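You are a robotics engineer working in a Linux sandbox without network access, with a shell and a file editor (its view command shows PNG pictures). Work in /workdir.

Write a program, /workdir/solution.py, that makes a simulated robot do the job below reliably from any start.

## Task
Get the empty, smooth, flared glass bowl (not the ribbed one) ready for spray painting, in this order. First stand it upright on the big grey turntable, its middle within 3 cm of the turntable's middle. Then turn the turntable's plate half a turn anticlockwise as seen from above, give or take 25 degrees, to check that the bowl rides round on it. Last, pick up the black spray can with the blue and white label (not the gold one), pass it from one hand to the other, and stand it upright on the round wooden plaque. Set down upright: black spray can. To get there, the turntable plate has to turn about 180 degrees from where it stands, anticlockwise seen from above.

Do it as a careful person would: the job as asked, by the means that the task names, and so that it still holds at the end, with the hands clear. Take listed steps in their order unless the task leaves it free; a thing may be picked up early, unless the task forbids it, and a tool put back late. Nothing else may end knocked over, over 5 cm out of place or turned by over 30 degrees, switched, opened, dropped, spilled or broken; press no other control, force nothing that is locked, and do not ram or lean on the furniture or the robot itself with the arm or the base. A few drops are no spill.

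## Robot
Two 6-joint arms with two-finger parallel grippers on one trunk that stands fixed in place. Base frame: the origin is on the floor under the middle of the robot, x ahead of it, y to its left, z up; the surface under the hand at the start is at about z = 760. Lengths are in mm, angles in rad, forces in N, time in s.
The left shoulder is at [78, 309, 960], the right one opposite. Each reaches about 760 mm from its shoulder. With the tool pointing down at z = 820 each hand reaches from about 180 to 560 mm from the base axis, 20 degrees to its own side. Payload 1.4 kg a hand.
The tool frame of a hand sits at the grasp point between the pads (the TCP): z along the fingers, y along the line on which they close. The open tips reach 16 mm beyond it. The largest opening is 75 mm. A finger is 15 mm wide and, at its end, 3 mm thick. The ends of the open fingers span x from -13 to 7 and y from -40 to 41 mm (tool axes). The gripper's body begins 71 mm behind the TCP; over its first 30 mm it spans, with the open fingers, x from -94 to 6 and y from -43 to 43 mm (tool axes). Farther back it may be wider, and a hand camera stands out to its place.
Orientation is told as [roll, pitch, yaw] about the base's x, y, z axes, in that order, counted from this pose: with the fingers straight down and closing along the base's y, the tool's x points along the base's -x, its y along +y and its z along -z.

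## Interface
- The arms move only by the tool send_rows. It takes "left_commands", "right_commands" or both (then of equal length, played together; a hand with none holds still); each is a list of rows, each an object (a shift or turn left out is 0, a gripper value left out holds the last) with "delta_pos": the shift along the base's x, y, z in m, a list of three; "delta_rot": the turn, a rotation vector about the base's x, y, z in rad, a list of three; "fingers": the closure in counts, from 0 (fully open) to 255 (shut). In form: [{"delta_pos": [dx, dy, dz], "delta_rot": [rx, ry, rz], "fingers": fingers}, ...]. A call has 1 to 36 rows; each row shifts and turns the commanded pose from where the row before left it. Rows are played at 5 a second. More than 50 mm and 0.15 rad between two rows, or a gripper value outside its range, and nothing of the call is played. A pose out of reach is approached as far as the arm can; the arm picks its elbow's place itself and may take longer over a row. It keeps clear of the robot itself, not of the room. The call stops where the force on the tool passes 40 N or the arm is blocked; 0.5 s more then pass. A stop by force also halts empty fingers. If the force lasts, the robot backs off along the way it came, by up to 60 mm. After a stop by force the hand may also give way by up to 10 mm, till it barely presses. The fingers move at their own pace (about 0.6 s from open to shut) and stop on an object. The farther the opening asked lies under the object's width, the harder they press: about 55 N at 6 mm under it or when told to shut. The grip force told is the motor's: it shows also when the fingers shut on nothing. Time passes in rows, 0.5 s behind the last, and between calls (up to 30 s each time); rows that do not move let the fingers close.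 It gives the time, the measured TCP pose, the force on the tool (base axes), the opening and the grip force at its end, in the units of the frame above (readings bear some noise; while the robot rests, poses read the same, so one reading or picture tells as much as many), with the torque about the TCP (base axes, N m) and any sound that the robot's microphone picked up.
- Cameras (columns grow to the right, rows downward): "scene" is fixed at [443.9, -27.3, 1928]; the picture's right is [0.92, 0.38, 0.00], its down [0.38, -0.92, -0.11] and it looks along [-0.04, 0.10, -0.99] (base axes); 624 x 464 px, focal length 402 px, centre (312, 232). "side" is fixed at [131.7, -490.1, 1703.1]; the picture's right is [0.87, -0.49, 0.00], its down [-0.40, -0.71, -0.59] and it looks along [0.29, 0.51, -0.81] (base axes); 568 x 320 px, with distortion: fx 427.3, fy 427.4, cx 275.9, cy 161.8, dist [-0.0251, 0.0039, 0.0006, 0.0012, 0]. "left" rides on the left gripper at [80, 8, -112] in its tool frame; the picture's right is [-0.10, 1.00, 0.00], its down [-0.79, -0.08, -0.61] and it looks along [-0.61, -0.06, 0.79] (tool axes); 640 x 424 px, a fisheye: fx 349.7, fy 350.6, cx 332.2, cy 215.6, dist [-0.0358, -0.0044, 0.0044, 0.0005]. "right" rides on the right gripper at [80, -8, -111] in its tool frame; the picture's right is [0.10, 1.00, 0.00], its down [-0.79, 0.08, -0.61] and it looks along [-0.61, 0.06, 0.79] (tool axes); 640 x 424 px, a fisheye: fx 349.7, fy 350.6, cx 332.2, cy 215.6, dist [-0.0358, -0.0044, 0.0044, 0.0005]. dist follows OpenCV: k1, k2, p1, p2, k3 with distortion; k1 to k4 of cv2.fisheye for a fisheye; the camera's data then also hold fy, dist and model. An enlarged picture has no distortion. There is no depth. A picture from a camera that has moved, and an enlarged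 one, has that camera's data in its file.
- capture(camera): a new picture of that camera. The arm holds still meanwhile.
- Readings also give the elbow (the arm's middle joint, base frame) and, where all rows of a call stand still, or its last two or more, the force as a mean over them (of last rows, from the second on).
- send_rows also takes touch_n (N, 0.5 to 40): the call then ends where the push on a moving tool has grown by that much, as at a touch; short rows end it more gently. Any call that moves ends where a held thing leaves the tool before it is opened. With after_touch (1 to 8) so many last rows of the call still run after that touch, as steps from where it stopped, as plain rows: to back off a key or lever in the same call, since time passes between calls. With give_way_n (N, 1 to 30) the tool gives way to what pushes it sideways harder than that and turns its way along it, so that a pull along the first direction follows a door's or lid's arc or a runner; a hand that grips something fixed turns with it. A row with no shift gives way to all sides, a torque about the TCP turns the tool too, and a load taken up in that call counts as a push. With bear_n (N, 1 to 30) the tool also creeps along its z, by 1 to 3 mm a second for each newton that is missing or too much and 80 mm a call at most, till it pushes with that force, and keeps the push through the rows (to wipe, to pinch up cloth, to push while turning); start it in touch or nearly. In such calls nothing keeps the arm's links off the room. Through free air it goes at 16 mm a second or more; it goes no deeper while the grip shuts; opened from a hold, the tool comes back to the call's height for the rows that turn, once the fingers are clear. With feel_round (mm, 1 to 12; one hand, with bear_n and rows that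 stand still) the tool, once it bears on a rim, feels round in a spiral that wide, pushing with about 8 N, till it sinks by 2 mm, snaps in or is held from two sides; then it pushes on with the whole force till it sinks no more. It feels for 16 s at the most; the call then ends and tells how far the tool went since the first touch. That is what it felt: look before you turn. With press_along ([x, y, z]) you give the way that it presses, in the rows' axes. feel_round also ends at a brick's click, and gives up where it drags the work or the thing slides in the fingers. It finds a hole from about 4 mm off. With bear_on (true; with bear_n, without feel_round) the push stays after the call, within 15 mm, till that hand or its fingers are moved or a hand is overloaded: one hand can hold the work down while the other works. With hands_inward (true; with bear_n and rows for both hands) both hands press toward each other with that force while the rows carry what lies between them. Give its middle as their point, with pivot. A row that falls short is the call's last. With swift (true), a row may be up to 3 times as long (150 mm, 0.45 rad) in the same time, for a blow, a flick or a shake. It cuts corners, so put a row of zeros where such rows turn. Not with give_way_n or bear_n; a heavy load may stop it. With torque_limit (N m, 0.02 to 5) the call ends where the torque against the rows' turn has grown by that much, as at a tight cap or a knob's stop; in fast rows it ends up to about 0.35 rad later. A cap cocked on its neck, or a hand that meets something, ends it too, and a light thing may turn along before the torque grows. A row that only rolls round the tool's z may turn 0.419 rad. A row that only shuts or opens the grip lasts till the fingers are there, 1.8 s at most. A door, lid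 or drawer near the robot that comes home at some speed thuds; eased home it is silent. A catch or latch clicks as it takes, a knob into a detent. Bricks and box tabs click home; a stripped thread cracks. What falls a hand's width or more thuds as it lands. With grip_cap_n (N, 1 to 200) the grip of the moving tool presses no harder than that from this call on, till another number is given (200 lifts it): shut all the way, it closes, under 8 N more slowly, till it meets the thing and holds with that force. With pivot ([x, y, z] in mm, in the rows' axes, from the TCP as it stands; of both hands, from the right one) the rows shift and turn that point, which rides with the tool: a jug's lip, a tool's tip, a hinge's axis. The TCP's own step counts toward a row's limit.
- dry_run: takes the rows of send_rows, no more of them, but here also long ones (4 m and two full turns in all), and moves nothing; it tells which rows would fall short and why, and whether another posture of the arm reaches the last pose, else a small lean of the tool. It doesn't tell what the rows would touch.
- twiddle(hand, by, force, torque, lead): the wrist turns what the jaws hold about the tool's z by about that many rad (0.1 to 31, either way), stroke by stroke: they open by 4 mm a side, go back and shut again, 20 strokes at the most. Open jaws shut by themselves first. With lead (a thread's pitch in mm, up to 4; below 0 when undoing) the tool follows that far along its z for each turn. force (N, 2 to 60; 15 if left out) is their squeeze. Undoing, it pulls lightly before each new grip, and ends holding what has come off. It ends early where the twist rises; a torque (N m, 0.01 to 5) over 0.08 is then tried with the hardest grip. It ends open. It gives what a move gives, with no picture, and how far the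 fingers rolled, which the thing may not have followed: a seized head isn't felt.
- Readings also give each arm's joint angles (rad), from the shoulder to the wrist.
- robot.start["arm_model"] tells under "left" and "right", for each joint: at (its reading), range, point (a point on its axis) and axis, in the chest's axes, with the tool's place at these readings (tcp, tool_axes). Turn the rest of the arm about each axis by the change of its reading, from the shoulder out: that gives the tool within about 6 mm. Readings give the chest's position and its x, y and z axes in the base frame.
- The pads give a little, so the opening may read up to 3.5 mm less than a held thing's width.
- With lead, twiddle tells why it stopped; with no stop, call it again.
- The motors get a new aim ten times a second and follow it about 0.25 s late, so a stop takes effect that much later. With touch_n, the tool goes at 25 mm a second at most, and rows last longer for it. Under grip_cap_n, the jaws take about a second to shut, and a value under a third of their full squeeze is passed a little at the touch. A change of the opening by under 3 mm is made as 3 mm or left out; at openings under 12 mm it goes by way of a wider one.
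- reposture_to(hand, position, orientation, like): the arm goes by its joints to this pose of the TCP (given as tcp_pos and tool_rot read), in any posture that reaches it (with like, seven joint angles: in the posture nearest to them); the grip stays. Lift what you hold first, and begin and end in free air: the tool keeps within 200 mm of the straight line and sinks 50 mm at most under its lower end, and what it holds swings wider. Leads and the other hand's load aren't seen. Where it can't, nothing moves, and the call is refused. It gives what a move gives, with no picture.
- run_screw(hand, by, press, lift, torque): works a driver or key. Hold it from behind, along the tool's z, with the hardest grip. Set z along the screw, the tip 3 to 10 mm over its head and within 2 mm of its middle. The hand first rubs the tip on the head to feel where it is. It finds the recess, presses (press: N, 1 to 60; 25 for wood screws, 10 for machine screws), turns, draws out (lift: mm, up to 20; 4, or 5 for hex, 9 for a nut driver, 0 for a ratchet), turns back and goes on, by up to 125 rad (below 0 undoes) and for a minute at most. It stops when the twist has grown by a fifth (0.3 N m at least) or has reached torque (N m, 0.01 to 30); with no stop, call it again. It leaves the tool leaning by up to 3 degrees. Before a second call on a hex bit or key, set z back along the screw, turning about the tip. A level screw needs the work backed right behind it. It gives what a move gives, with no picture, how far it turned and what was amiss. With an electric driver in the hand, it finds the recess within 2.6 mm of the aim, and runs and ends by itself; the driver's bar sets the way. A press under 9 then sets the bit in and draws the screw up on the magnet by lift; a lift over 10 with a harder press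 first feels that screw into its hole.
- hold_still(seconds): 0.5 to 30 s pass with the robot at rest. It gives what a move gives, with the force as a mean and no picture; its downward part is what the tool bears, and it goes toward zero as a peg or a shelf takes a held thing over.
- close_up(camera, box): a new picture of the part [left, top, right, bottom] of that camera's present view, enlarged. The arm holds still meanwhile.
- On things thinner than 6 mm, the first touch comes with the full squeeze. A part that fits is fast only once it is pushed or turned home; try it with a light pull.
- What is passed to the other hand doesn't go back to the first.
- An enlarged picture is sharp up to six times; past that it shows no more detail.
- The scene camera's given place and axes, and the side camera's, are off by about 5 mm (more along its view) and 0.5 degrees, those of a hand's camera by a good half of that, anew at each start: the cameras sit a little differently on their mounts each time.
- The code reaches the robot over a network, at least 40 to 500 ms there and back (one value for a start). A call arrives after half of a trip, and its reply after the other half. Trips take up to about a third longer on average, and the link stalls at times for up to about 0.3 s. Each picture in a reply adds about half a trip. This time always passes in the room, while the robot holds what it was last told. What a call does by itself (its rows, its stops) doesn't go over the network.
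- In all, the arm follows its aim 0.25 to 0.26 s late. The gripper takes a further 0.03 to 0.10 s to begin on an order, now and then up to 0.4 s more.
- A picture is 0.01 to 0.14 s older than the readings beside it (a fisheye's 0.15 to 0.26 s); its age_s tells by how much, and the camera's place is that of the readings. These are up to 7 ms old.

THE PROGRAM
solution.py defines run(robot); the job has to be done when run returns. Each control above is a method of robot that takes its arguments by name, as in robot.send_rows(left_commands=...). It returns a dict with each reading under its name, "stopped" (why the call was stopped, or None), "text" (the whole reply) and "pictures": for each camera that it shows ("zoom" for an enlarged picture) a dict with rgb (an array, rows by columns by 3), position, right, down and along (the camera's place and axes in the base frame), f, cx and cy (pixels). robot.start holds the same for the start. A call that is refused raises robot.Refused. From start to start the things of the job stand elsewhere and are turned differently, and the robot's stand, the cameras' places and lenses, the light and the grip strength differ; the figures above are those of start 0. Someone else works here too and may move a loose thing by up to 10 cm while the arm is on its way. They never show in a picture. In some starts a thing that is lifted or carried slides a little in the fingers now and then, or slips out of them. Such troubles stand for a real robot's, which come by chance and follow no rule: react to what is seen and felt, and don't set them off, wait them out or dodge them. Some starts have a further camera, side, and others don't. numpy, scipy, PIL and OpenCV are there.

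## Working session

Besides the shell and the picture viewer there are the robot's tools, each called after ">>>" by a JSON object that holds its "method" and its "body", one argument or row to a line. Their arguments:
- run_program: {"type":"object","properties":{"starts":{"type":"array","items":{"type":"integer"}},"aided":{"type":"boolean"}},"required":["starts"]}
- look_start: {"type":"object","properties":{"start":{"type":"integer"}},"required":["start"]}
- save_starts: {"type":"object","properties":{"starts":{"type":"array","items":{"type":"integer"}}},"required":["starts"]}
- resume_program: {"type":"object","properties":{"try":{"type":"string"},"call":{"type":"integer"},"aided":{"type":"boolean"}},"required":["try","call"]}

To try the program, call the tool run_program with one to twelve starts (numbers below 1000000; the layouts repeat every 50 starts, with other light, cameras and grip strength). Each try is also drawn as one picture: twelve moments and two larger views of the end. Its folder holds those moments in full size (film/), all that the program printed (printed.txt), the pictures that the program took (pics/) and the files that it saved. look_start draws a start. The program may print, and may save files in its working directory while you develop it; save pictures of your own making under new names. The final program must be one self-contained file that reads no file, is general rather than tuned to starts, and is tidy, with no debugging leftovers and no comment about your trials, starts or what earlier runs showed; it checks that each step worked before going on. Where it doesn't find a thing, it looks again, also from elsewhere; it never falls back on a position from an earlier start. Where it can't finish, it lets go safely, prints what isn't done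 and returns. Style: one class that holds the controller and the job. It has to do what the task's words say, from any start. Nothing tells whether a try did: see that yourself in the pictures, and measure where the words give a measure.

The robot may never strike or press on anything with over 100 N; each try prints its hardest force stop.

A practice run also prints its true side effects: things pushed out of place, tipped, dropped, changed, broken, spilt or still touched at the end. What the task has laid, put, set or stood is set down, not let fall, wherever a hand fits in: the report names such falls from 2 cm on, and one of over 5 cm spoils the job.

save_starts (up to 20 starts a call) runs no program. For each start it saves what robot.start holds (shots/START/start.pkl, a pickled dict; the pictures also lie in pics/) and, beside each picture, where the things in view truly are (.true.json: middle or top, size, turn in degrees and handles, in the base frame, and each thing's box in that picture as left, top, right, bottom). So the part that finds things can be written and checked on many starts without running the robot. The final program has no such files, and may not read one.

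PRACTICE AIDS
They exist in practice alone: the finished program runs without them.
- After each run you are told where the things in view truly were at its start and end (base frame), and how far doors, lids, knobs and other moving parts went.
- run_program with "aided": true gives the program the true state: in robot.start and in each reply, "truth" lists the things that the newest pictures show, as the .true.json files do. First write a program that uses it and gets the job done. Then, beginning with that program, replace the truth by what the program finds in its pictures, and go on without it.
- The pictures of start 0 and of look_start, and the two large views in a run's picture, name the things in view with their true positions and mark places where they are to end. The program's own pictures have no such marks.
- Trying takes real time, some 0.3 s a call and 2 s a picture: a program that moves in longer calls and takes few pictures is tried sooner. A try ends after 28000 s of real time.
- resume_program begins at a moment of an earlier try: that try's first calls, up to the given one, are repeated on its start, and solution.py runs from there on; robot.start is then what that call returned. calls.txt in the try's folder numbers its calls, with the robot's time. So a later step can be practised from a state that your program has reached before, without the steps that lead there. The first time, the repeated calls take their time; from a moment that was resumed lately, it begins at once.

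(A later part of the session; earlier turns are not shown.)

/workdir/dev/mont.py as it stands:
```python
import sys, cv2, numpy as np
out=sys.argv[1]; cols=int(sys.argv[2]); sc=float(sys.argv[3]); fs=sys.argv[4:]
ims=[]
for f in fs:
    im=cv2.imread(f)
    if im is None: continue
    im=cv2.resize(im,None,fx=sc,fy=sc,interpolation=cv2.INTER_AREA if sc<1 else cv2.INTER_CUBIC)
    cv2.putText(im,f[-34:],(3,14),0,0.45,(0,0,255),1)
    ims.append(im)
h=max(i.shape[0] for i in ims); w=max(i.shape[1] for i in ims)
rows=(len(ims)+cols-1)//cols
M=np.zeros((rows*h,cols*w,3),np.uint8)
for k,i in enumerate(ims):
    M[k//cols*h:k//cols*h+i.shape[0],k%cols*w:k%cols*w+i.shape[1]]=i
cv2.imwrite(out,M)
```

>>> {"method": "run_program", "body": {
  "starts": [78,79,80,81,82,83,84,85,86,87,88,89]
}}

```text
start 78: the program ran to its end; ended at 404 s after 210 calls; force stops 0; side effects: none; picture: runs/021_start78/film.png
truly, at the start (base frame, mm): flared bowl middle [676.0, 86.0, 807.0], turned -89.0 degrees; turntable top [628.0, -242.0, 786.0], turned -90.0 degrees; turntable plate middle [628.0, -242.0, 782.0], turned to 0.0 degrees (shut 0.0, open 360.0); black spray paint can middle [306.0, 215.0, 873.0], turned 29.0 degrees; round wooden plaque middle [351.0, -136.0, 766.0], turned -63.0 degrees; black can trigger middle [279.0, 200.0, 960.0], turned to -0.0 degrees (shut 0.0, open 17.0); painting turntable middle [628.0, -242.0, 768.0], turned -90.0 degrees; ribbed bowl middle [638.0, 302.0, 804.0], turned -90.0 degrees; bag of wooden balls middle [646.0, 322.0, 776.0], its own corners [[580.0, 280.0, 774.0], [643.0, 245.0, 770.0], [707.0, 353.0, 802.0], [643.0, 389.0, 805.0]], 86% lying open
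truly, at the end (base frame, mm): flared bowl middle [631.0, -241.0, 833.0], turned 92.0 degrees; turntable top [628.0, -242.0, 786.0], turned 92.0 degrees; turntable plate middle [628.0, -242.0, 782.0], turned to 182.2 degrees (shut 0.0, open 360.0); black spray paint can middle [351.0, -127.0, 885.0], turned -87.0 degrees; round wooden plaque middle [351.0, -136.0, 766.0], turned -63.0 degrees
truly, parts that move: turntable plate turns from 0 (shut) to 360 (open) degrees: 0 at the start, -0.7 to 182.8 on the way, 182.2 at the end; black can trigger turns from 0 (shut) to 17 (open) degrees: -0 at the start, -0 to -0 on the way, -0 at the end; outlet switch turns from -14 (shut) to 14 (open) degrees: 14 at the start, 14 to 14 on the way, 14 at the end; wire stand turns from 0 (shut) to 60 (open) degrees: -0 at the start, -0 to -0 on the way, -0 at the end; loaded glue stick slides from 0 (shut) to 100 (open) mm: 30 at the start, 30 to 30 on the way, 30 at the end; glue gun trigger turns from 0 (shut) to 18 (open) degrees: -0 at the start, -0 to -0 on the way, -0 at the end
Done.

start 79: the program ran to its end; ended at 368 s after 192 calls; force stops 0; side effects: none; picture: runs/021_start79/film.png
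truly, at the start (base frame, mm): flared bowl middle [522.0, 124.0, 807.0], turned -91.0 degrees; turntable top [578.0, -192.0, 786.0], turned -90.0 degrees; turntable plate middle [578.0, -192.0, 782.0], turned to 0.0 degrees (shut 0.0, open 360.0); black spray paint can middle [327.0, 182.0, 873.0], turned 101.0 degrees; round wooden plaque middle [333.0, -11.0, 766.0], turned 45.0 degrees; black can trigger middle [333.0, 152.0, 960.0], turned to -0.0 degrees (shut 0.0, open 17.0); ribbed bowl middle [588.0, 352.0, 804.0], turned -90.0 degrees; bag of wooden balls middle [596.0, 372.0, 776.0], its own corners [[530.0, 330.0, 774.0], [593.0, 295.0, 770.0], [657.0, 403.0, 802.0], [593.0, 439.0, 805.0]], 86% lying open
truly, at the end (base frame, mm): flared bowl middle [580.0, -191.0, 833.0], turned 80.0 degrees; turntable top [578.0, -192.0, 786.0], turned 79.0 degrees; turntable plate middle [578.0, -192.0, 782.0], turned to 169.5 degrees (shut 0.0, open 360.0); black spray paint can middle [331.0, -15.0, 885.0], turned 89.0 degrees; round wooden plaque middle [333.0, -11.0, 766.0], turned 45.0 degrees
truly, parts that move: turntable plate turns from 0 (shut) to 360 (open) degrees: 0 at the start, 0 to 169.5 on the way, 169.5 at the end; black can trigger turns from 0 (shut) to 17 (open) degrees: -0 at the start, -0 to -0 on the way, -0 at the end; wire stand turns from 0 (shut) to 60 (open) degrees: -0 at the start, -0 to -0 on the way, -0 at the end; glue gun trigger turns from 0 (shut) to 18 (open) degrees: -0 at the start, -0 to -0 on the way, -0 at the end; loaded glue stick slides from 0 (shut) to 100 (open) mm: 30 at the start, 30 to 30 on the way, 30 at the end; outlet switch turns from -14 (shut) to 14 (open) degrees: 14 at the start, 14 to 14 on the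 way, 14 at the end
Setback: the bowl is not where it was seen.
Done.

start 80: the program ran to its end; ended at 489 s after 253 calls; force stops 0; side effects: none; picture: runs/021_start80/film.png
truly, at the start (base frame, mm): flared bowl middle [586.0, 167.0, 807.0], turned 109.0 degrees; turntable top [628.0, -142.0, 786.0], turned -90.0 degrees; turntable plate middle [628.0, -142.0, 782.0], turned to 0.0 degrees (shut 0.0, open 360.0); black spray paint can middle [403.0, 289.0, 873.0], turned -11.0 degrees; round wooden plaque middle [421.0, -46.0, 766.0], turned 87.0 degrees; black can trigger middle [373.0, 295.0, 960.0], turned to -0.0 degrees (shut 0.0, open 17.0); ribbed bowl middle [638.0, 402.0, 804.0], turned -90.0 degrees
truly, at the end (base frame, mm): flared bowl middle [626.0, -140.0, 833.0], turned -70.0 degrees; turntable top [628.0, -142.0, 786.0], turned 93.0 degrees; turntable plate middle [628.0, -142.0, 782.0], turned to 183.0 degrees (shut 0.0, open 360.0); black spray paint can middle [416.0, -47.0, 885.0], turned -66.0 degrees; round wooden plaque middle [421.0, -46.0, 766.0], turned 87.0 degrees
truly, parts that move: turntable plate turns from 0 (shut) to 360 (open) degrees: 0 at the start, -1.5 to 183 on the way, 183 at the end; black can trigger turns from 0 (shut) to 17 (open) degrees: -0 at the start, -0 to -0 on the way, -0 at the end; wire stand turns from 0 (shut) to 60 (open) degrees: -0 at the start, -0 to -0 on the way, -0 at the end; glue gun trigger turns from 0 (shut) to 18 (open) degrees: -0 at the start, -0 to -0 on the way, -0 at the end; loaded glue stick slides from 0 (shut) to 100 (open) mm: 30 at the start, 30 to 30 on the way, 30 at the end; outlet switch turns from -14 (shut) to 14 (open) degrees: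 14 at the start, 14 to 14 on the way, 14 at the end
Setback: the right arm is held back.
Setback: the right arm is held back.
Done.

start 81: the program ran to its end; ended at 453 s after 211 calls; force stops 0; side effects: none; picture: runs/021_start81/film.png
truly, at the start (base frame, mm): flared bowl middle [674.0, 7.0, 807.0], turned 91.0 degrees; turntable top [628.0, -242.0, 786.0], turned -90.0 degrees; turntable plate middle [628.0, -242.0, 782.0], turned to 0.0 degrees (shut 0.0, open 360.0); black spray paint can middle [392.0, 184.0, 873.0], turned 80.0 degrees; round wooden plaque middle [436.0, -210.0, 766.0], turned 178.0 degrees; black can trigger middle [387.0, 154.0, 960.0], turned to -0.0 degrees (shut 0.0, open 17.0); ribbed bowl middle [638.0, 302.0, 804.0], turned -90.0 degrees; bag of wooden balls middle [646.0, 322.0, 776.0], its own corners [[580.0, 280.0, 774.0], [643.0, 245.0, 770.0], [707.0, 353.0, 802.0], [643.0, 389.0, 805.0]], 86% lying open
truly, at the end (base frame, mm): flared bowl middle [633.0, -237.0, 833.0], turned -86.0 degrees; turntable top [628.0, -242.0, 786.0], turned 89.0 degrees; turntable plate middle [628.0, -242.0, 782.0], turned to 178.7 degrees (shut 0.0, open 360.0); black spray paint can middle [432.0, -212.0, 885.0], turned 61.0 degrees; round wooden plaque middle [436.0, -210.0, 766.0], turned 178.0 degrees; black can trigger middle [417.0, -239.0, 972.0], turned to -0.0 degrees (shut 0.0, open 17.0)
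truly, parts that move: turntable plate turns from 0 (shut) to 360 (open) degrees: 0 at the start, -1.2 to 179.7 on the way, 178.7 at the end; black can trigger turns from 0 (shut) to 17 (open) degrees: -0 at the start, -0 to -0 on the way, -0 at the end; outlet switch turns from -14 (shut) to 14 (open) degrees: 14 at the start, 14 to 14 on the way, 14 at the end; wire stand turns from 0 (shut) to 60 (open) degrees: -0 at the start, -0 to -0 on the way, 0 at the end; glue gun trigger turns from 0 (shut) to 18 (open) degrees: -0 at the start, -0 to -0 on the way, -0 at the end; loaded glue stick slides from 0 (shut) to 100 (open) mm: 30 at the start, 30 to 30 on the way, 30 at the end
Done.

start 82: the program ran to its end; ended at 392 s after 205 calls; force stops 0; side effects: none; picture: runs/021_start82/film.png
truly, at the start (base frame, mm): flared bowl middle [587.0, 84.0, 807.0], turned 169.0 degrees; turntable top [578.0, -192.0, 786.0], turned -90.0 degrees; turntable plate middle [578.0, -192.0, 782.0], turned to 0.0 degrees (shut 0.0, open 360.0); black spray paint can middle [278.0, 133.0, 873.0], turned 133.0 degrees; round wooden plaque middle [393.0, -218.0, 766.0], turned 69.0 degrees; black can trigger middle [299.0, 110.0, 960.0], turned to -0.0 degrees (shut 0.0, open 17.0); ribbed bowl middle [588.0, 352.0, 804.0], turned -90.0 degrees; bag of wooden balls middle [596.0, 372.0, 776.0], its own corners [[530.0, 330.0, 774.0], [593.0, 295.0, 770.0], [657.0, 403.0, 802.0], [593.0, 439.0, 805.0]], 86% lying open
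truly, at the end (base frame, mm): flared bowl middle [578.0, -190.0, 833.0], turned -13.0 degrees; turntable top [578.0, -192.0, 786.0], turned 90.0 degrees; turntable plate middle [578.0, -192.0, 782.0], turned to 180.4 degrees (shut 0.0, open 360.0); black spray paint can middle [392.0, -225.0, 885.0], turned 75.0 degrees; round wooden plaque middle [393.0, -218.0, 766.0], turned 69.0 degrees; black can trigger middle [384.0, -255.0, 972.0], turned to -0.0 degrees (shut 0.0, open 17.0)
truly, parts that move: turntable plate turns from 0 (shut) to 360 (open) degrees: 0 at the start, 0 to 182.9 on the way, 180.4 at the end; black can trigger turns from 0 (shut) to 17 (open) degrees: -0 at the start, -0 to -0 on the way, -0 at the end; outlet switch turns from -14 (shut) to 14 (open) degrees: 14 at the start, 14 to 14 on the way, 14 at the end; wire stand turns from 0 (shut) to 60 (open) degrees: -0 at the start, -0 to -0 on the way, -0 at the end; glue gun trigger turns from 0 (shut) to 18 (open) degrees: -0 at the start, -0 to -0 on the way, -0 at the end; loaded glue stick slides from 0 (shut) to 100 (open) mm: 30 at the start, 30 to 30 on the way, 30 at the end
Done.

start 83: the program ran to its end; ended at 383 s after 205 calls; force stops 0; side effects: none; picture: runs/021_start83/film.png
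truly, at the start (base frame, mm): flared bowl middle [666.0, 174.0, 807.0], turned 90.0 degrees; turntable top [628.0, -142.0, 786.0], turned -90.0 degrees; turntable plate middle [628.0, -142.0, 782.0], turned to 0.0 degrees (shut 0.0, open 360.0); black spray paint can middle [332.0, 148.0, 873.0], turned -180.0 degrees; round wooden plaque middle [345.0, -5.0, 766.0], turned 62.0 degrees; black can trigger middle [363.0, 148.0, 960.0], turned to -0.0 degrees (shut 0.0, open 17.0); ribbed bowl middle [638.0, 402.0, 804.0], turned -90.0 degrees; bag of wooden balls middle [646.0, 422.0, 776.0], its own corners [[580.0, 380.0, 774.0], [643.0, 345.0, 770.0], [707.0, 453.0, 802.0], [643.0, 489.0, 805.0]], 86% lying open
truly, at the end (base frame, mm): flared bowl middle [630.0, -143.0, 833.0], turned -119.0 degrees; turntable top [628.0, -142.0, 786.0], turned 89.0 degrees; turntable plate middle [628.0, -142.0, 782.0], turned to 179.5 degrees (shut 0.0, open 360.0); black spray paint can middle [340.0, -8.0, 885.0], turned -150.0 degrees; round wooden plaque middle [345.0, -5.0, 766.0], turned 62.0 degrees
truly, parts that move: turntable plate turns from 0 (shut) to 360 (open) degrees: 0 at the start, -1.8 to 179.5 on the way, 179.5 at the end; black can trigger turns from 0 (shut) to 17 (open) degrees: -0 at the start, -0 to -0 on the way, -0 at the end; wire stand turns from 0 (shut) to 60 (open) degrees: -0 at the start, -0 to -0 on the way, -0 at the end; glue gun trigger turns from 0 (shut) to 18 (open) degrees: -0 at the start, -0 to -0 on the way, -0 at the end; loaded glue stick slides from 0 (shut) to 100 (open) mm: 30 at the start, 30 to 30 on the way, 30 at the end; outlet switch turns from -14 (shut) to 14 (open) degrees: 14 at the start, 14 to 14 on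 the way, 14 at the end
Done.

start 84: the program ran to its end; ended at 376 s after 204 calls; force stops 0; side effects: none; picture: runs/021_start84/film.png
truly, at the start (base frame, mm): flared bowl middle [616.0, 67.0, 807.0], turned -19.0 degrees; turntable top [628.0, -192.0, 786.0], turned -90.0 degrees; turntable plate middle [628.0, -192.0, 782.0], turned to 0.0 degrees (shut 0.0, open 360.0); black spray paint can middle [456.0, 245.0, 873.0], turned 106.0 degrees; round wooden plaque middle [355.0, -108.0, 766.0], turned 41.0 degrees; black can trigger middle [464.0, 215.0, 960.0], turned to -0.0 degrees (shut 0.0, open 17.0); painting turntable middle [628.0, -192.0, 768.0], turned -90.0 degrees; ribbed bowl middle [638.0, 352.0, 804.0], turned -90.0 degrees; bag of wooden balls middle [646.0, 372.0, 776.0], its own corners [[580.0, 330.0, 774.0], [643.0, 295.0, 770.0], [707.0, 403.0, 802.0], [643.0, 439.0, 805.0]], 86% lying open
truly, at the end (base frame, mm): flared bowl middle [628.0, -189.0, 833.0], turned 163.0 degrees; turntable top [628.0, -192.0, 786.0], turned 93.0 degrees; turntable plate middle [628.0, -192.0, 782.0], turned to 182.7 degrees (shut 0.0, open 360.0); black spray paint can middle [343.0, -111.0, 885.0], turned 61.0 degrees; round wooden plaque middle [355.0, -108.0, 766.0], turned 41.0 degrees
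truly, parts that move: turntable plate turns from 0 (shut) to 360 (open) degrees: 0 at the start, -1.3 to 183.4 on the way, 182.7 at the end; black can trigger turns from 0 (shut) to 17 (open) degrees: -0 at the start, -0 to -0 on the way, -0 at the end; wire stand turns from 0 (shut) to 60 (open) degrees: -0 at the start, -0 to -0 on the way, -0 at the end; glue gun trigger turns from 0 (shut) to 18 (open) degrees: -0 at the start, -0 to -0 on the way, -0 at the end; loaded glue stick slides from 0 (shut) to 100 (open) mm: 30 at the start, 30 to 30 on the way, 30 at the end; outlet switch turns from -14 (shut) to 14 (open) degrees: 14 at the start, 14 to 14 on the way, 14 at the end; desk fan speed dial turns from 0 (shut) to 120 (open) degrees: 0 at the start, 0 to 0 on the way, 0 at the end
Done.

start 85: the program ran to its end; ended at 503 s after 287 calls; force stops 0; side effects: none; picture: runs/021_start85/film.png
truly, at the start (base frame, mm): flared bowl middle [686.0, 146.0, 807.0], turned 5.0 degrees; turntable top [728.0, -142.0, 786.0], turned -90.0 degrees; turntable plate middle [728.0, -142.0, 782.0], turned to 0.0 degrees (shut 0.0, open 360.0); black spray paint can middle [427.0, 236.0, 873.0], turned 135.0 degrees; round wooden plaque middle [518.0, -174.0, 766.0], turned -90.0 degrees; black can trigger middle [449.0, 214.0, 960.0], turned to -0.0 degrees (shut 0.0, open 17.0)
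truly, at the end (base frame, mm): flared bowl middle [732.0, -140.0, 833.0], turned -173.0 degrees; turntable top [728.0, -142.0, 786.0], turned 94.0 degrees; turntable plate middle [728.0, -142.0, 782.0], turned to 183.6 degrees (shut 0.0, open 360.0); black spray paint can middle [523.0, -171.0, 885.0], turned 135.0 degrees; round wooden plaque middle [518.0, -174.0, 766.0], turned -90.0 degrees
truly, parts that move: turntable plate turns from 0 (shut) to 360 (open) degrees: 0 at the start, -0.3 to 183.6 on the way, 183.6 at the end; black can trigger turns from 0 (shut) to 17 (open) degrees: -0 at the start, -0 to -0 on the way, -0 at the end; outlet switch turns from -14 (shut) to 14 (open) degrees: 14 at the start, 14 to 14 on the way, 14 at the end; wire stand turns from 0 (shut) to 60 (open) degrees: -0 at the start, -0 to -0 on the way, -0 at the end; glue gun trigger turns from 0 (shut) to 18 (open) degrees: -0 at the start, -0 to -0 on the way, -0 at the end; loaded glue stick slides from 0 (shut) to 100 (open) mm: 30 at the start, 30 to 30 on the way, 30 at the end
Setback: the left arm was stopped: stopped in row 15 (left hand): the held thing left the tool; the commanded pose is now the measured one.
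Done.

start 86: the program ran to its end; ended at 380 s after 203 calls; force stops 0; side effects: none; picture: runs/021_start86/film.png
truly, at the start (base frame, mm): flared bowl middle [687.0, -21.0, 807.0], turned -147.0 degrees; turntable top [556.0, -191.0, 786.0], turned -135.0 degrees; turntable plate middle [556.0, -191.0, 782.0], turned to 0.0 degrees (shut 0.0, open 360.0); black spray paint can middle [515.0, 226.0, 873.0], turned 156.0 degrees; round wooden plaque middle [408.0, 33.0, 766.0], turned -108.0 degrees; black can trigger middle [543.0, 214.0, 960.0], turned to -0.0 degrees (shut 0.0, open 17.0); sanding block middle [255.0, -375.0, 775.0], turned -60.0 degrees; outlet switch middle [397.0, -412.0, 798.0], turned to 14.0 degrees (shut -14.0, open 14.0); art brush middle [233.0, -445.0, 764.0], turned -47.0 degrees; glue gun plug middle [453.0, -467.0, 801.0], turned -135.0 degrees; art brush middle [209.0, -470.0, 764.0], turned -43.0 degrees
truly, at the end (base frame, mm): flared bowl middle [558.0, -194.0, 833.0], turned 17.0 degrees; turntable top [556.0, -191.0, 786.0], turned 44.0 degrees; turntable plate middle [556.0, -191.0, 782.0], turned to 178.7 degrees (shut 0.0, open 360.0); black spray paint can middle [408.0, 33.0, 885.0], turned 121.0 degrees; round wooden plaque middle [408.0, 33.0, 766.0], turned -108.0 degrees; brush pot middle [226.0, -594.0, 809.0], turned -135.0 degrees; art brush middle [209.0, -470.0, 764.0], turned -43.0 degrees; art brush middle [233.0, -445.0, 764.0], turned -47.0 degrees; desk fan vanes middle [466.0, -685.0, 1025.0], turned to -0.0 degrees (shut 0.0, open 180.0); sanding block middle [255.0, -375.0, 775.0], turned -60.0 degrees; lid middle [149.0, -926.0, 979.0], turned -125.0 degrees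; outlet switch middle [397.0, -412.0, 798.0], turned to 14.0 degrees (shut -14.0, open 14.0); wood stain tin middle [149.0, -926.0, 918.0], turned -125.0 degrees; glue gun plug middle [453.0, -467.0, 801.0], turned -135.0 degrees; desk fan middle [459.0, -726.0, 959.0], turned 170.0 degrees
truly, parts that move: turntable plate turns from 0 (shut) to 360 (open) degrees: 0 at the start, -1.9 to 178.7 on the way, 178.7 at the end; black can trigger turns from 0 (shut) to 17 (open) degrees: -0 at the start, -0 to -0 on the way, -0 at the end; outlet switch turns from -14 (shut) to 14 (open) degrees: 14 at the start, 14 to 14 on the way, 14 at the end; desk fan vanes turns from 0 (shut) to 180 (open) degrees: 0 at the start, 0 to 0 on the way, -0 at the end; wire stand turns from 0 (shut) to 60 (open) degrees: -0 at the start, -0 to -0 on the way, -0 at the end; loaded glue stick slides from 0 (shut) to 100 (open) mm: 30 at the start, 30 to 30 on the way, 30 at the end; glue gun trigger turns from 0 (shut) to 18 (open) degrees: -0 at the start, -0 to -0 on the way, -0 at the end
Done.

start 87: the program ran to its end; ended at 377 s after 206 calls; force stops 0; side effects: none; picture: runs/021_start87/film.png
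truly, at the start (base frame, mm): flared bowl middle [640.0, 144.0, 807.0], turned 171.0 degrees; turntable top [628.0, -142.0, 786.0], turned -90.0 degrees; turntable plate middle [628.0, -142.0, 782.0], turned to 0.0 degrees (shut 0.0, open 360.0); black spray paint can middle [362.0, 114.0, 873.0], turned 41.0 degrees; round wooden plaque middle [452.0, -159.0, 766.0], turned 95.0 degrees; black can trigger middle [339.0, 94.0, 960.0], turned to -0.0 degrees (shut 0.0, open 17.0); sanding block middle [545.0, -485.0, 775.0], turned -15.0 degrees; ribbed bowl middle [638.0, 402.0, 804.0], turned -90.0 degrees; bag of wooden balls middle [646.0, 422.0, 776.0], its own corners [[580.0, 380.0, 774.0], [643.0, 345.0, 770.0], [707.0, 453.0, 802.0], [643.0, 489.0, 805.0]], 86% lying open; outlet switch middle [672.0, -411.0, 798.0], turned to 14.0 degrees (shut -14.0, open 14.0)
truly, at the end (base frame, mm): flared bowl middle [630.0, -147.0, 833.0], turned -29.0 degrees; turntable top [628.0, -142.0, 786.0], turned 81.0 degrees; turntable plate middle [628.0, -142.0, 782.0], turned to 171.1 degrees (shut 0.0, open 360.0); black spray paint can middle [452.0, -157.0, 886.0], turned 30.0 degrees; round wooden plaque middle [452.0, -159.0, 766.0], turned 95.0 degrees
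truly, parts that move: turntable plate turns from 0 (shut) to 360 (open) degrees: 0 at the start, -2.7 to 172 on the way, 171.1 at the end; black can trigger turns from 0 (shut) to 17 (open) degrees: -0 at the start, -0 to -0 on the way, -0 at the end; outlet switch turns from -14 (shut) to 14 (open) degrees: 14 at the start, 14 to 14 on the way, 14 at the end; loaded glue stick slides from 0 (shut) to 100 (open) mm: 30 at the start, 30 to 30 on the way, 30 at the end; wire stand turns from 0 (shut) to 60 (open) degrees: -0 at the start, -0 to -0 on the way, -0 at the end; glue gun trigger turns from 0 (shut) to 18 (open) degrees: -0 at the start, -0 to -0 on the way, -0 at the end; desk fan speed dial turns from 0 (shut) to 120 (open) degrees: 0 at the start, 0 to 0 on the way, 0 at the end
Done.

start 88: the program ran to its end; ended at 555 s after 283 calls; force stops 0; side effects: none; picture: runs/021_start88/film.png
truly, at the start (base frame, mm): flared bowl middle [688.0, 1.0, 807.0], turned 127.0 degrees; turntable top [556.0, -191.0, 786.0], turned -135.0 degrees; turntable plate middle [556.0, -191.0, 782.0], turned to 0.0 degrees (shut 0.0, open 360.0); black spray paint can middle [759.0, 299.0, 873.0], turned -23.0 degrees; round wooden plaque middle [376.0, -13.0, 766.0], turned -44.0 degrees; sanding block middle [255.0, -375.0, 775.0], turned -60.0 degrees; outlet switch middle [397.0, -412.0, 798.0], turned to 14.0 degrees (shut -14.0, open 14.0); art brush middle [233.0, -445.0, 764.0], turned -47.0 degrees; glue gun plug middle [453.0, -467.0, 801.0], turned -135.0 degrees; art brush middle [209.0, -470.0, 764.0], turned -43.0 degrees
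truly, at the end (base frame, mm): flared bowl middle [557.0, -190.0, 833.0], turned -53.0 degrees; turntable top [556.0, -191.0, 786.0], turned 45.0 degrees; turntable plate middle [556.0, -191.0, 782.0], turned to 179.7 degrees (shut 0.0, open 360.0); black spray paint can middle [499.0, 36.0, 873.0], turned -41.0 degrees; round wooden plaque middle [376.0, -13.0, 766.0], turned -44.0 degrees; desk fan vanes middle [414.0, -694.0, 1025.0], turned to -1.4 degrees (shut 0.0, open 180.0); brush pot middle [226.0, -594.0, 809.0], turned -135.0 degrees; art brush middle [209.0, -470.0, 764.0], turned -43.0 degrees; art brush middle [233.0, -445.0, 764.0], turned -47.0 degrees; sanding block middle [255.0, -375.0, 775.0], turned -60.0 degrees; lid middle [149.0, -926.0, 979.0], turned -125.0 degrees; desk fan middle [421.0, -734.0, 959.0], turned -169.0 degrees; outlet switch middle [397.0, -412.0, 798.0], turned to 14.0 degrees (shut -14.0, open 14.0); desk fan speed dial middle [408.0, -666.0, 807.0], turned to 0.0 degrees (shut 0.0, open 120.0); wood stain tin middle [149.0, -926.0, 918.0], turned -125.0 degrees; glue gun plug middle [453.0, -467.0, 801.0], turned -135.0 degrees
truly, parts that move: turntable plate turns from 0 (shut) to 360 (open) degrees: 0 at the start, -1.4 to 183.3 on the way, 179.7 at the end; outlet switch turns from -14 (shut) to 14 (open) degrees: 14 at the start, 14 to 14 on the way, 14 at the end; desk fan vanes turns from 0 (shut) to 180 (open) degrees: 0 at the start, -1.4 to 0 on the way, -1.4 at the end; black can trigger turns from 0 (shut) to 17 (open) degrees: -0 at the start, -0 to -0 on the way, -0 at the end; wire stand turns from 0 (shut) to 60 (open) degrees: -0 at the start, -0 to -0 on the way, -0 at the end; glue gun trigger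 turns from 0 (shut) to 18 (open) degrees: -0 at the start, -0 to -0 on the way, -0 at the end; loaded glue stick slides from 0 (shut) to 100 (open) mm: 30 at the start, 30 to 30 on the way, 30 at the end; desk fan speed dial turns from 0 (shut) to 120 (open) degrees: 0 at the start, 0 to 0 on the way, 0 at the end
Setback: the can is not where it was seen.
Setback: the fingers did not close well on the can.
Setback: the fingers did not close well on the can.
Setback: the fingers did not close well on the can.
Setback: the fingers did not close well on the can.
Not done: the can is not passed over and stood on the plaque.

start 89: the program ran to its end; ended at 470 s after 261 calls; force stops 0; side effects: none; picture: runs/021_start89/film.png
truly, at the start (base frame, mm): flared bowl middle [744.0, -58.0, 807.0], turned -156.0 degrees; turntable top [556.0, -262.0, 786.0], turned -135.0 degrees; turntable plate middle [556.0, -262.0, 782.0], turned to 0.0 degrees (shut 0.0, open 360.0); black spray paint can middle [565.0, 241.0, 873.0], turned 113.0 degrees; round wooden plaque middle [386.0, -21.0, 766.0], turned 171.0 degrees; black can trigger middle [577.0, 213.0, 960.0], turned to -0.0 degrees (shut 0.0, open 17.0); sanding block middle [255.0, -445.0, 775.0], turned -60.0 degrees; outlet switch middle [397.0, -482.0, 798.0], turned to 14.0 degrees (shut -14.0, open 14.0)
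truly, at the end (base frame, mm): flared bowl middle [562.0, -261.0, 833.0], turned 8.0 degrees; turntable top [556.0, -262.0, 786.0], turned 46.0 degrees; turntable plate middle [556.0, -262.0, 782.0], turned to 180.6 degrees (shut 0.0, open 360.0); black spray paint can middle [387.0, -15.0, 885.0], turned 90.0 degrees; round wooden plaque middle [386.0, -21.0, 766.0], turned 171.0 degrees; brush pot middle [226.0, -665.0, 809.0], turned -135.0 degrees; art brush middle [209.0, -541.0, 764.0], turned -43.0 degrees; art brush middle [233.0, -516.0, 764.0], turned -47.0 degrees; sanding block middle [255.0, -445.0, 775.0], turned -60.0 degrees; desk fan vanes middle [466.0, -756.0, 1025.0], turned to 0.0 degrees (shut 0.0, open 180.0); outlet switch middle [397.0, -482.0, 798.0], turned to 14.0 degrees (shut -14.0, open 14.0); glue gun plug middle [453.0, -537.0, 801.0], turned -135.0 degrees
truly, parts that move: turntable plate turns from 0 (shut) to 360 (open) degrees: 0 at the start, 0 to 181.4 on the way, 180.6 at the end; black can trigger turns from 0 (shut) to 17 (open) degrees: -0 at the start, -0 to -0 on the way, -0 at the end; outlet switch turns from -14 (shut) to 14 (open) degrees: 14 at the start, 14 to 14 on the way, 14 at the end; desk fan vanes turns from 0 (shut) to 180 (open) degrees: 0 at the start, 0 to 0 on the way, 0 at the end; loaded glue stick slides from 0 (shut) to 100 (open) mm: 30 at the start, 30 to 30 on the way, 30 at the end; glue gun trigger turns from 0 (shut) to 18 (open) degrees: -0 at the start, -0 to -0 on the way, -0 at the end; wire stand turns from 0 (shut) to 60 (open) degrees: -0 at the start, -0 to -0 on the way, -0 at the end; desk fan speed dial turns from 0 (shut) to 120 (open) degrees: 0 at the start, 0 to 0 on the way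, 0 at the end
Setback: the fingers did not close well on the can.
Done.
```

```bash
cd /workdir/runs; grep -v '   [lr] ' 021_start88/log.txt | sed -n '/MOVE_CAN/,$p' | cut -c1-190; echo; grep -B6 'did not close' 021_start88/log.txt | cut -c1-200 | grep ' f'
```

```text
#125 t257 MOVE_CAN
#125 t257 TAKE left can [ -6.1   3.5 125. ]z[-8.7  5.  -0. ]
#129 t273 SIGHT left can sup 0.76 change [ 6.3 -8.1 -3.8] [ 1.3 -1.2 -0.7] err [  2.2  -2.4 -14.4] [ 0.9 -0.5  0.1] 
#135 t280 SIGHT left can sup 0.79 change [-0.   1.5  1.6] [-0.2  0.4  0.1] err [  2.2  -1.5 -13. ] [ 0.6 -0.1  0.2] 
#139 t285 SIGHT left can sup 0.00 REJECTED change [ 0.2 -0.1 -0.4] [ 0.1  0.1 -0.1] err [  2.2  -1.2 -12.9] [0.2 0.1 0.2] 
#143 t291 LIFT left
#149 t300 LOAD left can sup 0.84 change [ 1.  -0.4 -0.1] [ 0.2 -0.6  0. ] 
#152 t305 BRING left [375.8  -9.2 772. ]z[ 0.  0. 10.]
#155 t310 LOAD left can sup 0.84 change [-0.2 -0.1  0. ] [-0.   0.1  0. ] 
#158 t315 LOAD left can sup 0.89 change [ 0.1 -0.2 -0. ] [-0.1 -0.3 -0. ] 
#161 t320 LOAD left can sup 0.95 change [ 0.2  0.1 -0. ] [ 0. -0.  0.] 
#164 t325 LOAD left can sup 0.79 change [ 0.7  0.3 -0.1] [ 0.3 -0.4  0. ] 
#167 t330 LOAD left can sup 0.80 change [-1.2  0.1  0.1] [0.1 0.8 0. ] 
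#167 t330 TAKE right can [  2.6   0.  217.5]z[-5.   0.  -8.7]
#171 t340 SIGHT right can sup 0.33 REJECTED change [-0.1  0.1 -0. ] [0. 0. 0.] err [-6.8 11.2  4.8] [ 2.  -2.4 -2.4] 
#171 t340 SAY Setback: the can is not where it was seen.
#174 t352 LIFT left
#177 t355 LOAD left can sup 0.82 change [-0.   0.2  0. ] [0.1 0.1 0. ] 
#178 t357 BRING left [490.  40. 760.]z[ 0.  0. 10.]
#181 t361 LOAD left can sup 0.91 change [ 0.8 -0.  -0.1] [-0.  -0.6 -0. ] 
#182 t364 SET_DOWN left 
#184 t365 LOAD left can sup 0.91 change [-0.1 -0.2 -0. ] [-0.2 -0.1 -0. ] 
#186 t370 LET_GO left
#186 t370 RELAX left
#187 t372 RELAX left
#193 t393 SURVEY
#195 t393 INSPECT plate sup 0.78 at [ 554.2 -184.7  786. ] 
#196 t393 INSPECT plaque sup 0.83 at [375.8  -9.2 760. ] 
#197 t393 INSPECT bowl sup 0.89 at [ 554.  -186.2  786. ] 
#198 t393 INSPECT can sup 0.71 at [495.5  41.  760. ] 
#199 t393 TURN 179.0 true None left 1
#199 t393 MOVE_CAN
#199 t393 TAKE right can [ -1.5   0.  216.4]z[ 8.7  0.  -5. ]
#202 t406 SIGHT right can sup 0.83 change [-4.5 -6.8 -0.2] [-0.2 -0.3 -0.2] err [-12.5   2.1   9.4] [ 2.1 -1.5 -2. ] 
#206 t410 SIGHT right can sup 0.86 change [-0.3 -0.2  0.6] [-0.   0.1  0. ] err [-13.    1.9  10.3] [ 2.1 -1.4 -2. ] 
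#209 t415 SIGHT right can sup 0.74 change [-3.2 -1.5 -0. ] [-0.2  0.5 -0. ] err [-16.3   0.6  10.6] [ 2.  -0.8 -2. ] 
#212 t419 SAY Setback: the fingers did not close well on the can.
#216 t434 SURVEY
#218 t434 INSPECT plate sup 0.77 at [ 554.2 -184.5  786. ] 
#219 t434 INSPECT plaque sup 0.85 at [375.7  -9.2 760. ] 
#220 t434 INSPECT bowl sup 0.89 at [ 554.  -186.2  786. ] 
#221 t434 INSPECT can sup 0.69 at [496.2  41.2 760. ] 
#222 t434 TURN 179.0 true None left 1
#222 t434 MOVE_CAN
#222 t434 TAKE right can [ -1.5   0.  216.4]z[ 8.7  0.  -5. ]
#225 t446 SIGHT right can sup 0.89 change [ 2.8 -0.2 -0.6] [ 0.3 -0.1 -0. ] err [-11.2   1.5   8.9] [ 1.9 -0.9 -2.1] 
#229 t451 SIGHT right can sup 0.88 change [ 0.1 -0.2  0.4] [-0.   0.2  0. ] err [-12.    0.9   9.6] [ 1.9 -0.6 -2. ] 
#232 t455 SIGHT right can sup 0.68 change [-1.1 -1.9  0.7] [ 0.3 -0.3  0.1] err [-14.1  -0.9  10.8] [ 2.2 -0.8 -1.9] 
#233 t458 SAY Setback: the fingers did not close well on the can.
#237 t472 SURVEY
#239 t472 INSPECT plate sup 0.77 at [ 554.2 -184.7  786. ] 
#240 t472 INSPECT plaque sup 0.83 at [375.7  -9.2 760. ] 
#241 t472 INSPECT bowl sup 0.89 at [ 554.  -186.2  786. ] 
#242 t472 INSPECT can sup 0.69 at [496.1  40.1 760. ] 
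#243 t472 TURN 179.0 true None left 1
#243 t472 MOVE_CAN
#243 t472 TAKE right can [ -1.5   0.  216.4]z[ 8.7  0.  -5. ]
#246 t486 SIGHT right can sup 0.86 change [ 1.   1.4 -0.5] [ 0.2 -0.2  0. ] err [-11.9   2.7   8.4] [ 2.1 -1.1 -2. ] 
#249 t490 SIGHT right can sup 0.89 change [ 1.  -1.1  0.4] [-0.   0.2 -0. ] err [-11.8   0.5   9.4] [ 2.1 -0.9 -2. ] 
#254 t496 SIGHT right can sup 0.70 change [-1.7 -1.   0.8] [ 0.2 -0.4 -0.1] err [-14.5  -0.8  10.4] [ 2.3 -1.1 -2. ] 
#258 t501 SAY Setback: the fingers did not close well on the can.
#262 t515 SURVEY
#264 t515 INSPECT plate sup 0.76 at [ 554.1 -184.7  786. ] 
#265 t515 INSPECT plaque sup 0.83 at [375.7  -9.2 760. ] 
#266 t515 INSPECT bowl sup 0.89 at [ 554.  -186.2  786. ] 
#267 t515 INSPECT can sup 0.67 at [497.5  38.2 760. ] 
#268 t515 TURN 179.0 true None left 1
#268 t515 MOVE_CAN
#268 t515 TAKE right can [ -1.5   0.  216.4]z[ 8.7  0.  -5. ]
#271 t528 SIGHT right can sup 0.82 change [ 0.3  0.  -0.5] [ 0.  -0.1 -0. ] err [-11.4   1.7   8.8] [ 2.3 -1.3 -2. ] 
#274 t532 SIGHT right can sup 0.87 change [0.1 0.2 0.4] [ 0.  -0.1  0.1] err [-12.4   0.9   9.7] [ 2.3 -1.2 -2. ] 
#277 t536 SIGHT right can sup 0.76 change [-1.1 -0.3  0. ] [-0.1  0.1 -0. ] err [-15.1  -0.2  10.9] [ 2.4 -1.  -2. ] 
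#279 t540 SAY Setback: the fingers did not close well on the can.
#283 t555 TURN 179.0 true None left 1
#283 t555 SAY Not done: the can is not passed over and stood on the plaque.

#212 t419   r 5r f255 at [510.  41. 966.] moved [-1.3  0.9 -1.2] [0.3 0.4 0.4] B0.0/-0.2 F [-1. -0.  2.] w 51.0  
#212 t419 SAY Setback: the fingers did not close well on the can.
#233 t458   r 5r f255 at [509.  41. 968.] moved [0.4 1.6 0.7] [ 0.5  0.1 -0.1] B0.0/1.1 F [-2. -0.  1.] w 51.4  
#233 t458 SAY Setback: the fingers did not close well on the can.
#258 t501   r 5r f255 at [508.  40. 963.] moved [-0.7  0.9  0.2] [0.1 0.  0.3] B0.0/0.5 F [ 1.  1. -0.] w 51.0  
#258 t501 SAY Setback: the fingers did not close well on the can.
#279 t540   r 5r f255 at [512.  38. 968.] moved [-0.2  0.5 -0.1] [-0.1 -0.2 -0.1] B0.0/0.3 F [-0.  0.  2.] w 51.0  
#279 t540 SAY Setback: the fingers did not close well on the can.
```

```bash
cd /workdir/runs; grep -B22 -A3 'did not close' 021_start89/log.txt | cut -c1-200
```

```text
#143 t284   l 10r  at [556. 228. 914.] miss [-0.9 -0.1 -5.9] [-0.3  0.3  0.2] B5.5/4.0 F [ 2.  1. -8.] w 65.1  
#144 t285   l 1r  at [556. 227. 919.] miss [-0.7 -1.1 -1.2] [ 0.   0.3 -0.2] B5.5/4.4 F [ 1. -0. -9.] w 65.1  
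#146 t286 LOAD left can sup 0.73 change [ 2.9 -0.9  0. ] [-0.4 -0.8  0.4] 
#146 t286 BRING left [525. 130. 760.]z[ 0.  0. 10.]
#147 t289   l 10r  at [531. 168. 921.] miss [ 0.6 -0.6  3.2] [ 0.8 -0.4  0.2] B5.5/6.4 F [-8. -3. -2.] w 65.1  
#149 t290 LOAD left can sup 0.73 change [-0.4  1.1  0.1] [0.5 0.2 0. ] 
#150 t293   l 10r  at [505. 112. 919.] miss [0.3 0.7 1.5] [-0.2 -0.5 -0.2] B5.5/6.0 F [ 3.  1. -4.] w 65.1  
#152 t294 LOAD left can sup 0.72 change [-0.3  0.2 -0.2] [0.1 0.1 0.1] 
#152 t294 TAKE right can [  0.5   0.  216. ]z[-9.8  0.  -1.7]
#153 t296   r 5r f0 at [ 144. -522. 1097.] moved [-0.8  0.6 -0.4] [0.2 0.2 0.2] B0.0/-0.8 F [-0.  1. -2.] w 75.0  
#154 t303   r 30r  at [ 591.  -44. 1113.] miss [-0.3 -0.7 -7.7] [-0.5  1.3  0.3] B0.0/1.2 F [-6. -5. -2.] w 75.0  
#155 t306   r 10r  at [ 473.  105. 1000.] moved [-118.3  148.8 -112.3] [-21.2   7.7  18.9] B0.0/-0.2 F [-3. -6.  0.] w 75.0  
#157 t307 SIGHT right can sup 0.86 change [-3.3 -4.8 -3.3] [-0.4 -1.2  0. ] err [-10.9   8.   15.1] [ 2.1 -4.6 -0.1] 
#158 t308   r 1r  at [475. 106. 997.] miss [-1.2 -2.5 -4.7] [-0.5  0.1 -0.1] B0.0/-0.9 F [-5. -7. -1.] w 75.0  
#159 t309   r 1r  at [ 476.  109. 1002.] miss [-0.8  0.3 -0.2] [-0.1  0.4  0.2] B0.0/-0.1 F [-5. -7. -1.] w 75.0  
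#160 t312   r 9r  at [498. 113. 996.] miss [-1.1 -1.3 -0.9] [ 0.   0.3 -0. ] B0.0/0.0 F [-3. -4. -0.] w 75.0  
#162 t312 SIGHT right can sup 0.84 change [-1.6  2.1  0.2] [ 0.  -0.8  0.2] err [-11.6  10.8  15.7] [ 2.1 -5.4  0.1] 
#163 t314   r 1r  at [500. 113. 998.] miss [0.2 0.5 0.4] [ 0.4 -0.2  0.2] B0.0/-0.8 F [-4. -3. -1.] w 75.0  
#164 t316   r 10r  at [534. 122. 992.] miss [-0.1  1.   2. ] [ 0.6 -0.2  0. ] B0.0/-1.1 F [-3. -4.  0.] w 75.0  
#166 t317 SIGHT right can sup 0.73 change [ 1.2 -0.2  0.6] [-0.1 -0.7  0.1] err [-10.1  11.2  17.4] [ 1.9 -6.   0.4] 
#167 t319   r 1r  at [534. 121. 990.] miss [ 0.7 -0.2  0.2] [-0.3 -0.   0.1] B0.0/-0.8 F [ 0. -0.  2.] w 75.0  
#168 t320   r 5r f255 at [534. 119. 990.] moved [ 0.8 -2.1  0.2] [ 0.  -0.1 -0.8] B0.0/-0.7 F [-1. -3.  0.] w 55.6  
#168 t320 SAY Setback: the fingers did not close well on the can.
#169 t322   r 5r f0 at [534. 119. 990.] moved [ 0.2  0.2 -0.2] [0.  0.  0.2] B0.0/-0.8 F [-3. -4.  0.] w 74.5  
#170 t324   r 5r  at [534. 119. 990.] miss [0.  0.1 0. ] [0. 0. 0.] B0.0/-0.8 F [-4. -2. -0.] w 74.5  
#171 t327   r 12r  at [478. 106. 997.] miss [ 0.   0.5 -5.1] [-0.3  0.5  0. ] B0.0/0.4 F [4. 3. 2.] w 74.5  
```

View /workdir/runs/021_start88/film.png

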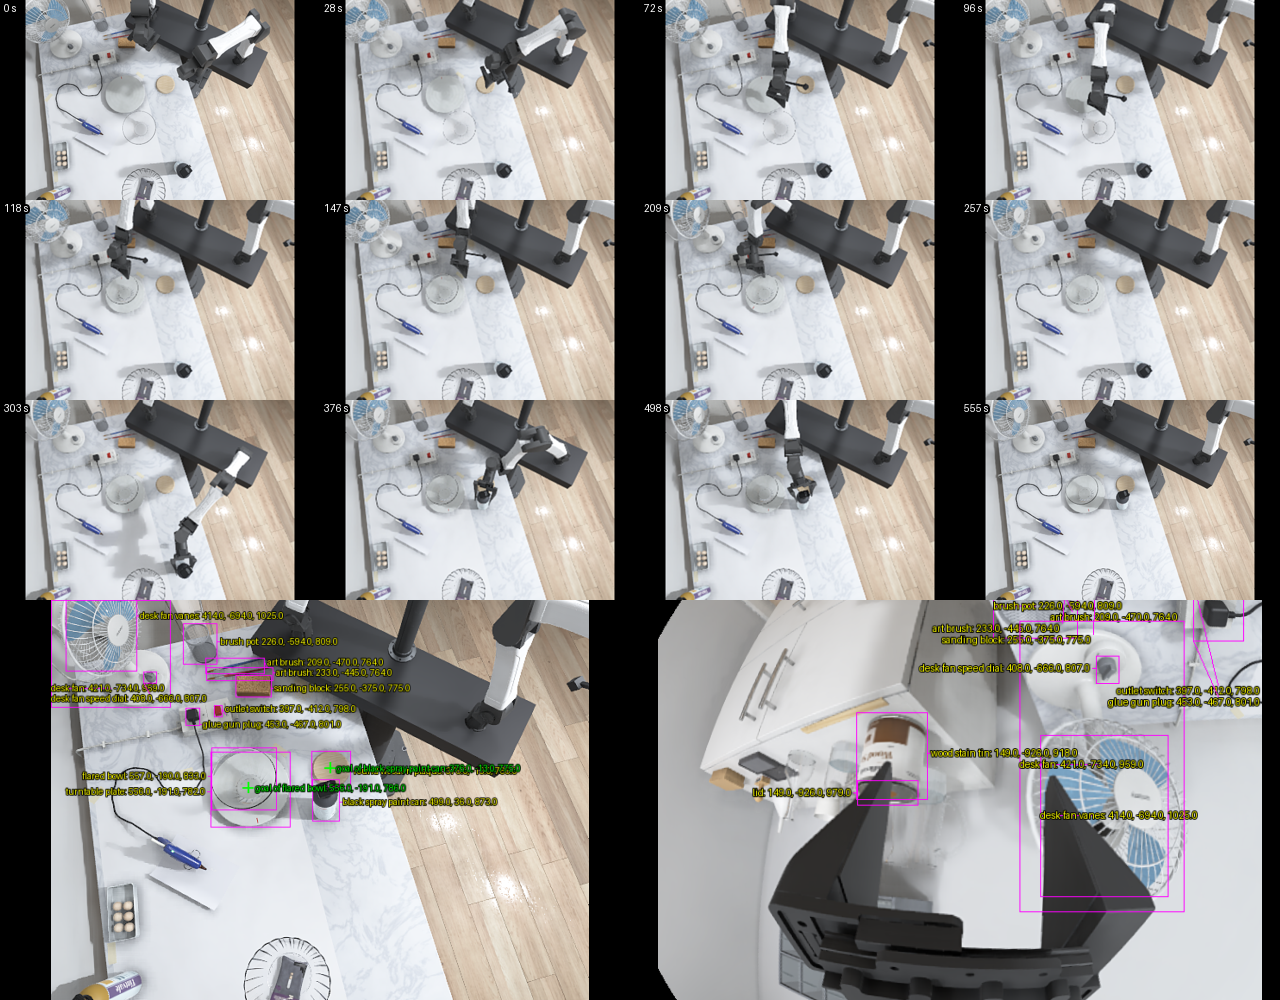

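```bash
cd /workdir/runs/021_start88; ls film; ls pics | sed -n '1,200p' | grep png | tr '\n' ' '; python3 ../../dev/mont.py /tmp/m.png 3 0.66 v129.jpg v135.jpg v149.jpg v167.jpg v171.jpg v202.jpg v206.jpg v209.jpg $(ls pics/*198*png | head -1)
```

```text
00_0s.png
01_28s.png
02_72s.png
03_96s.png
04_118s.png
05_147s.png
06_209s.png
07_257s.png
08_303s.png
09_376s.png
10_498s.png
11_555s.png
000_left.png 000_right.png 000_scene.png 000_side.png 007_scene.png 008_zoom.png 009_zoom.png 010_zoom.png 011_zoom.png 012_zoom.png 016_left.png 020_left.png 026_right.png 030_right.png 037_right.png 042_right.png 046_right.png 054_right.png 057_scene.png 058_zoom.png 062_right.png 065_right.png 069_right.png 071_right.png 083_scene.png 084_zoom.png 085_zoom.png 086_zoom.png 087_zoom.png 088_zoom.png 094_right.png 106_scene.png 107_zoom.png 108_zoom.png 109_zoom.png 110_zoom.png 111_zoom.png 117_right.png 128_scene.png 129_zoom.png 130_zoom.png 131_zoom.png 132_zoom.png 133_zoom.png 137_right.png 147_scene.png 148_zoom.png 149_zoom.png 150_zoom.png 151_zoom.png 152_zoom.png 157_left.png 163_left.png 167_left.png 178_left.png 185_left.png 188_left.png 192_left.png 195_left.png 198_left.png 203_right.png 209_left.png 214_left.png 217_left.png 228_scene.png 229_zoom.png 230_zoom.png 231_zoom.png 232_zoom.png 233_zoom.png 236_right.png 240_right.png 244_right.png 252_scene.png 253_zoom.png 254_zoom.png 255_zoom.png 256_zoom.png 257_zoom.png 260_right.png 264_right.png 267_right.png 274_scene.png 275_zoom.png 276_zoom.png 277_zoom.png 278_zoom.png 279_zoom.png 282_right.png 285_right.png 290_right.png 300_scene.png 301_zoom.png 302_zoom.png 303_zoom.png 304_zoom.png 305_zoom.png 308_right.png 311_right.png 314_right.png 
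```

View /tmp/m.png

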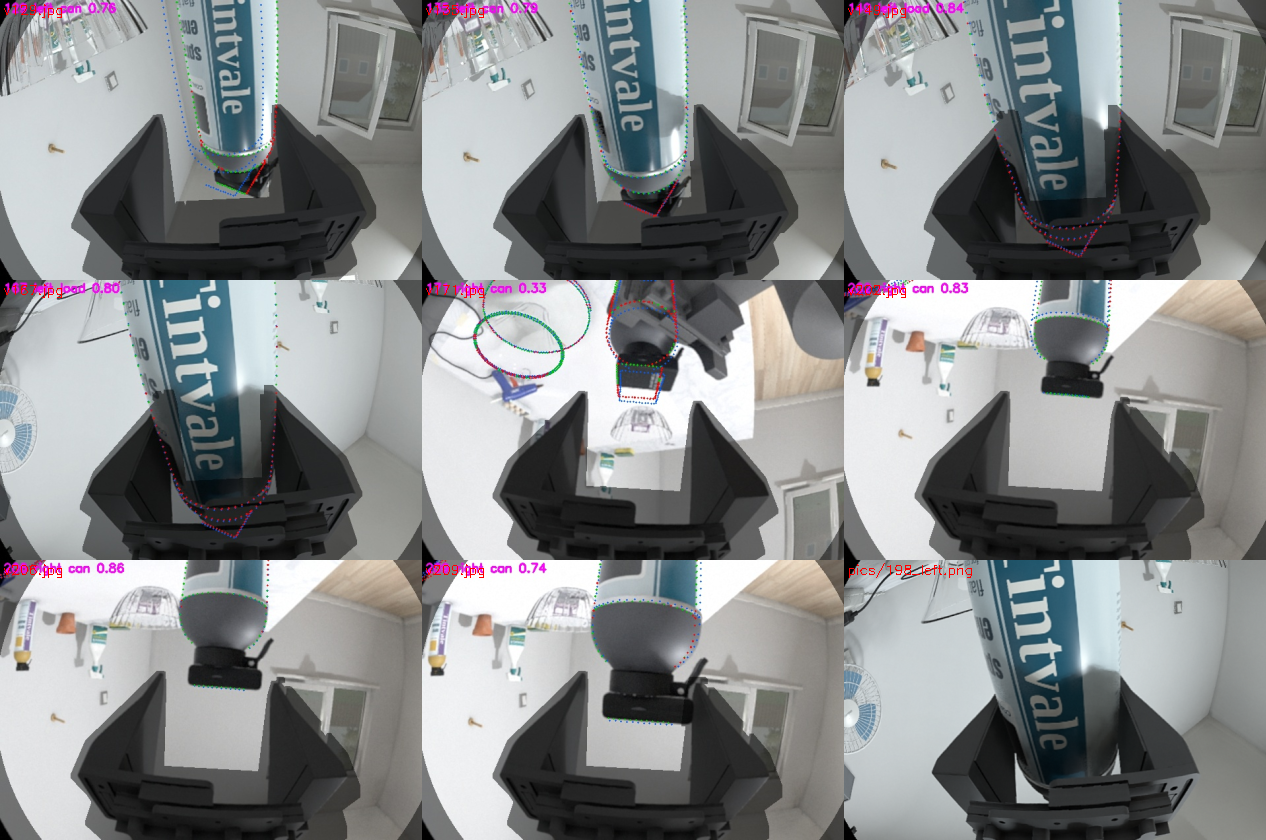

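```bash
cd /workdir/runs/021_start88; python3 ../../dev/mont.py /tmp/m.png 3 0.8 pics/011_zoom.png pics/151_zoom.png pics/232_zoom.png pics/256_zoom.png ../021_start89/pics/011_zoom.png ../021_start86/pics/011_zoom.png; python3 - <<'EOF'
import cv2,glob,numpy as np
ims=[]
for f in sorted(glob.glob('pics/*_scene.png')):
    im=cv2.imread(f)[:140,:200]; im=cv2.resize(im,None,fx=1.5,fy=1.5); cv2.putText(im,f[5:8],(5,200),0,0.7,(0,0,255),2); ims.append(im)
while len(ims)%4: ims.append(0*ims[0])
cv2.imwrite('/tmp/m2.png',np.vstack([np.hstack(ims[i:i+4]) for i in range(0,len(ims),4)]))
EOF
```

```text
(no output)
```

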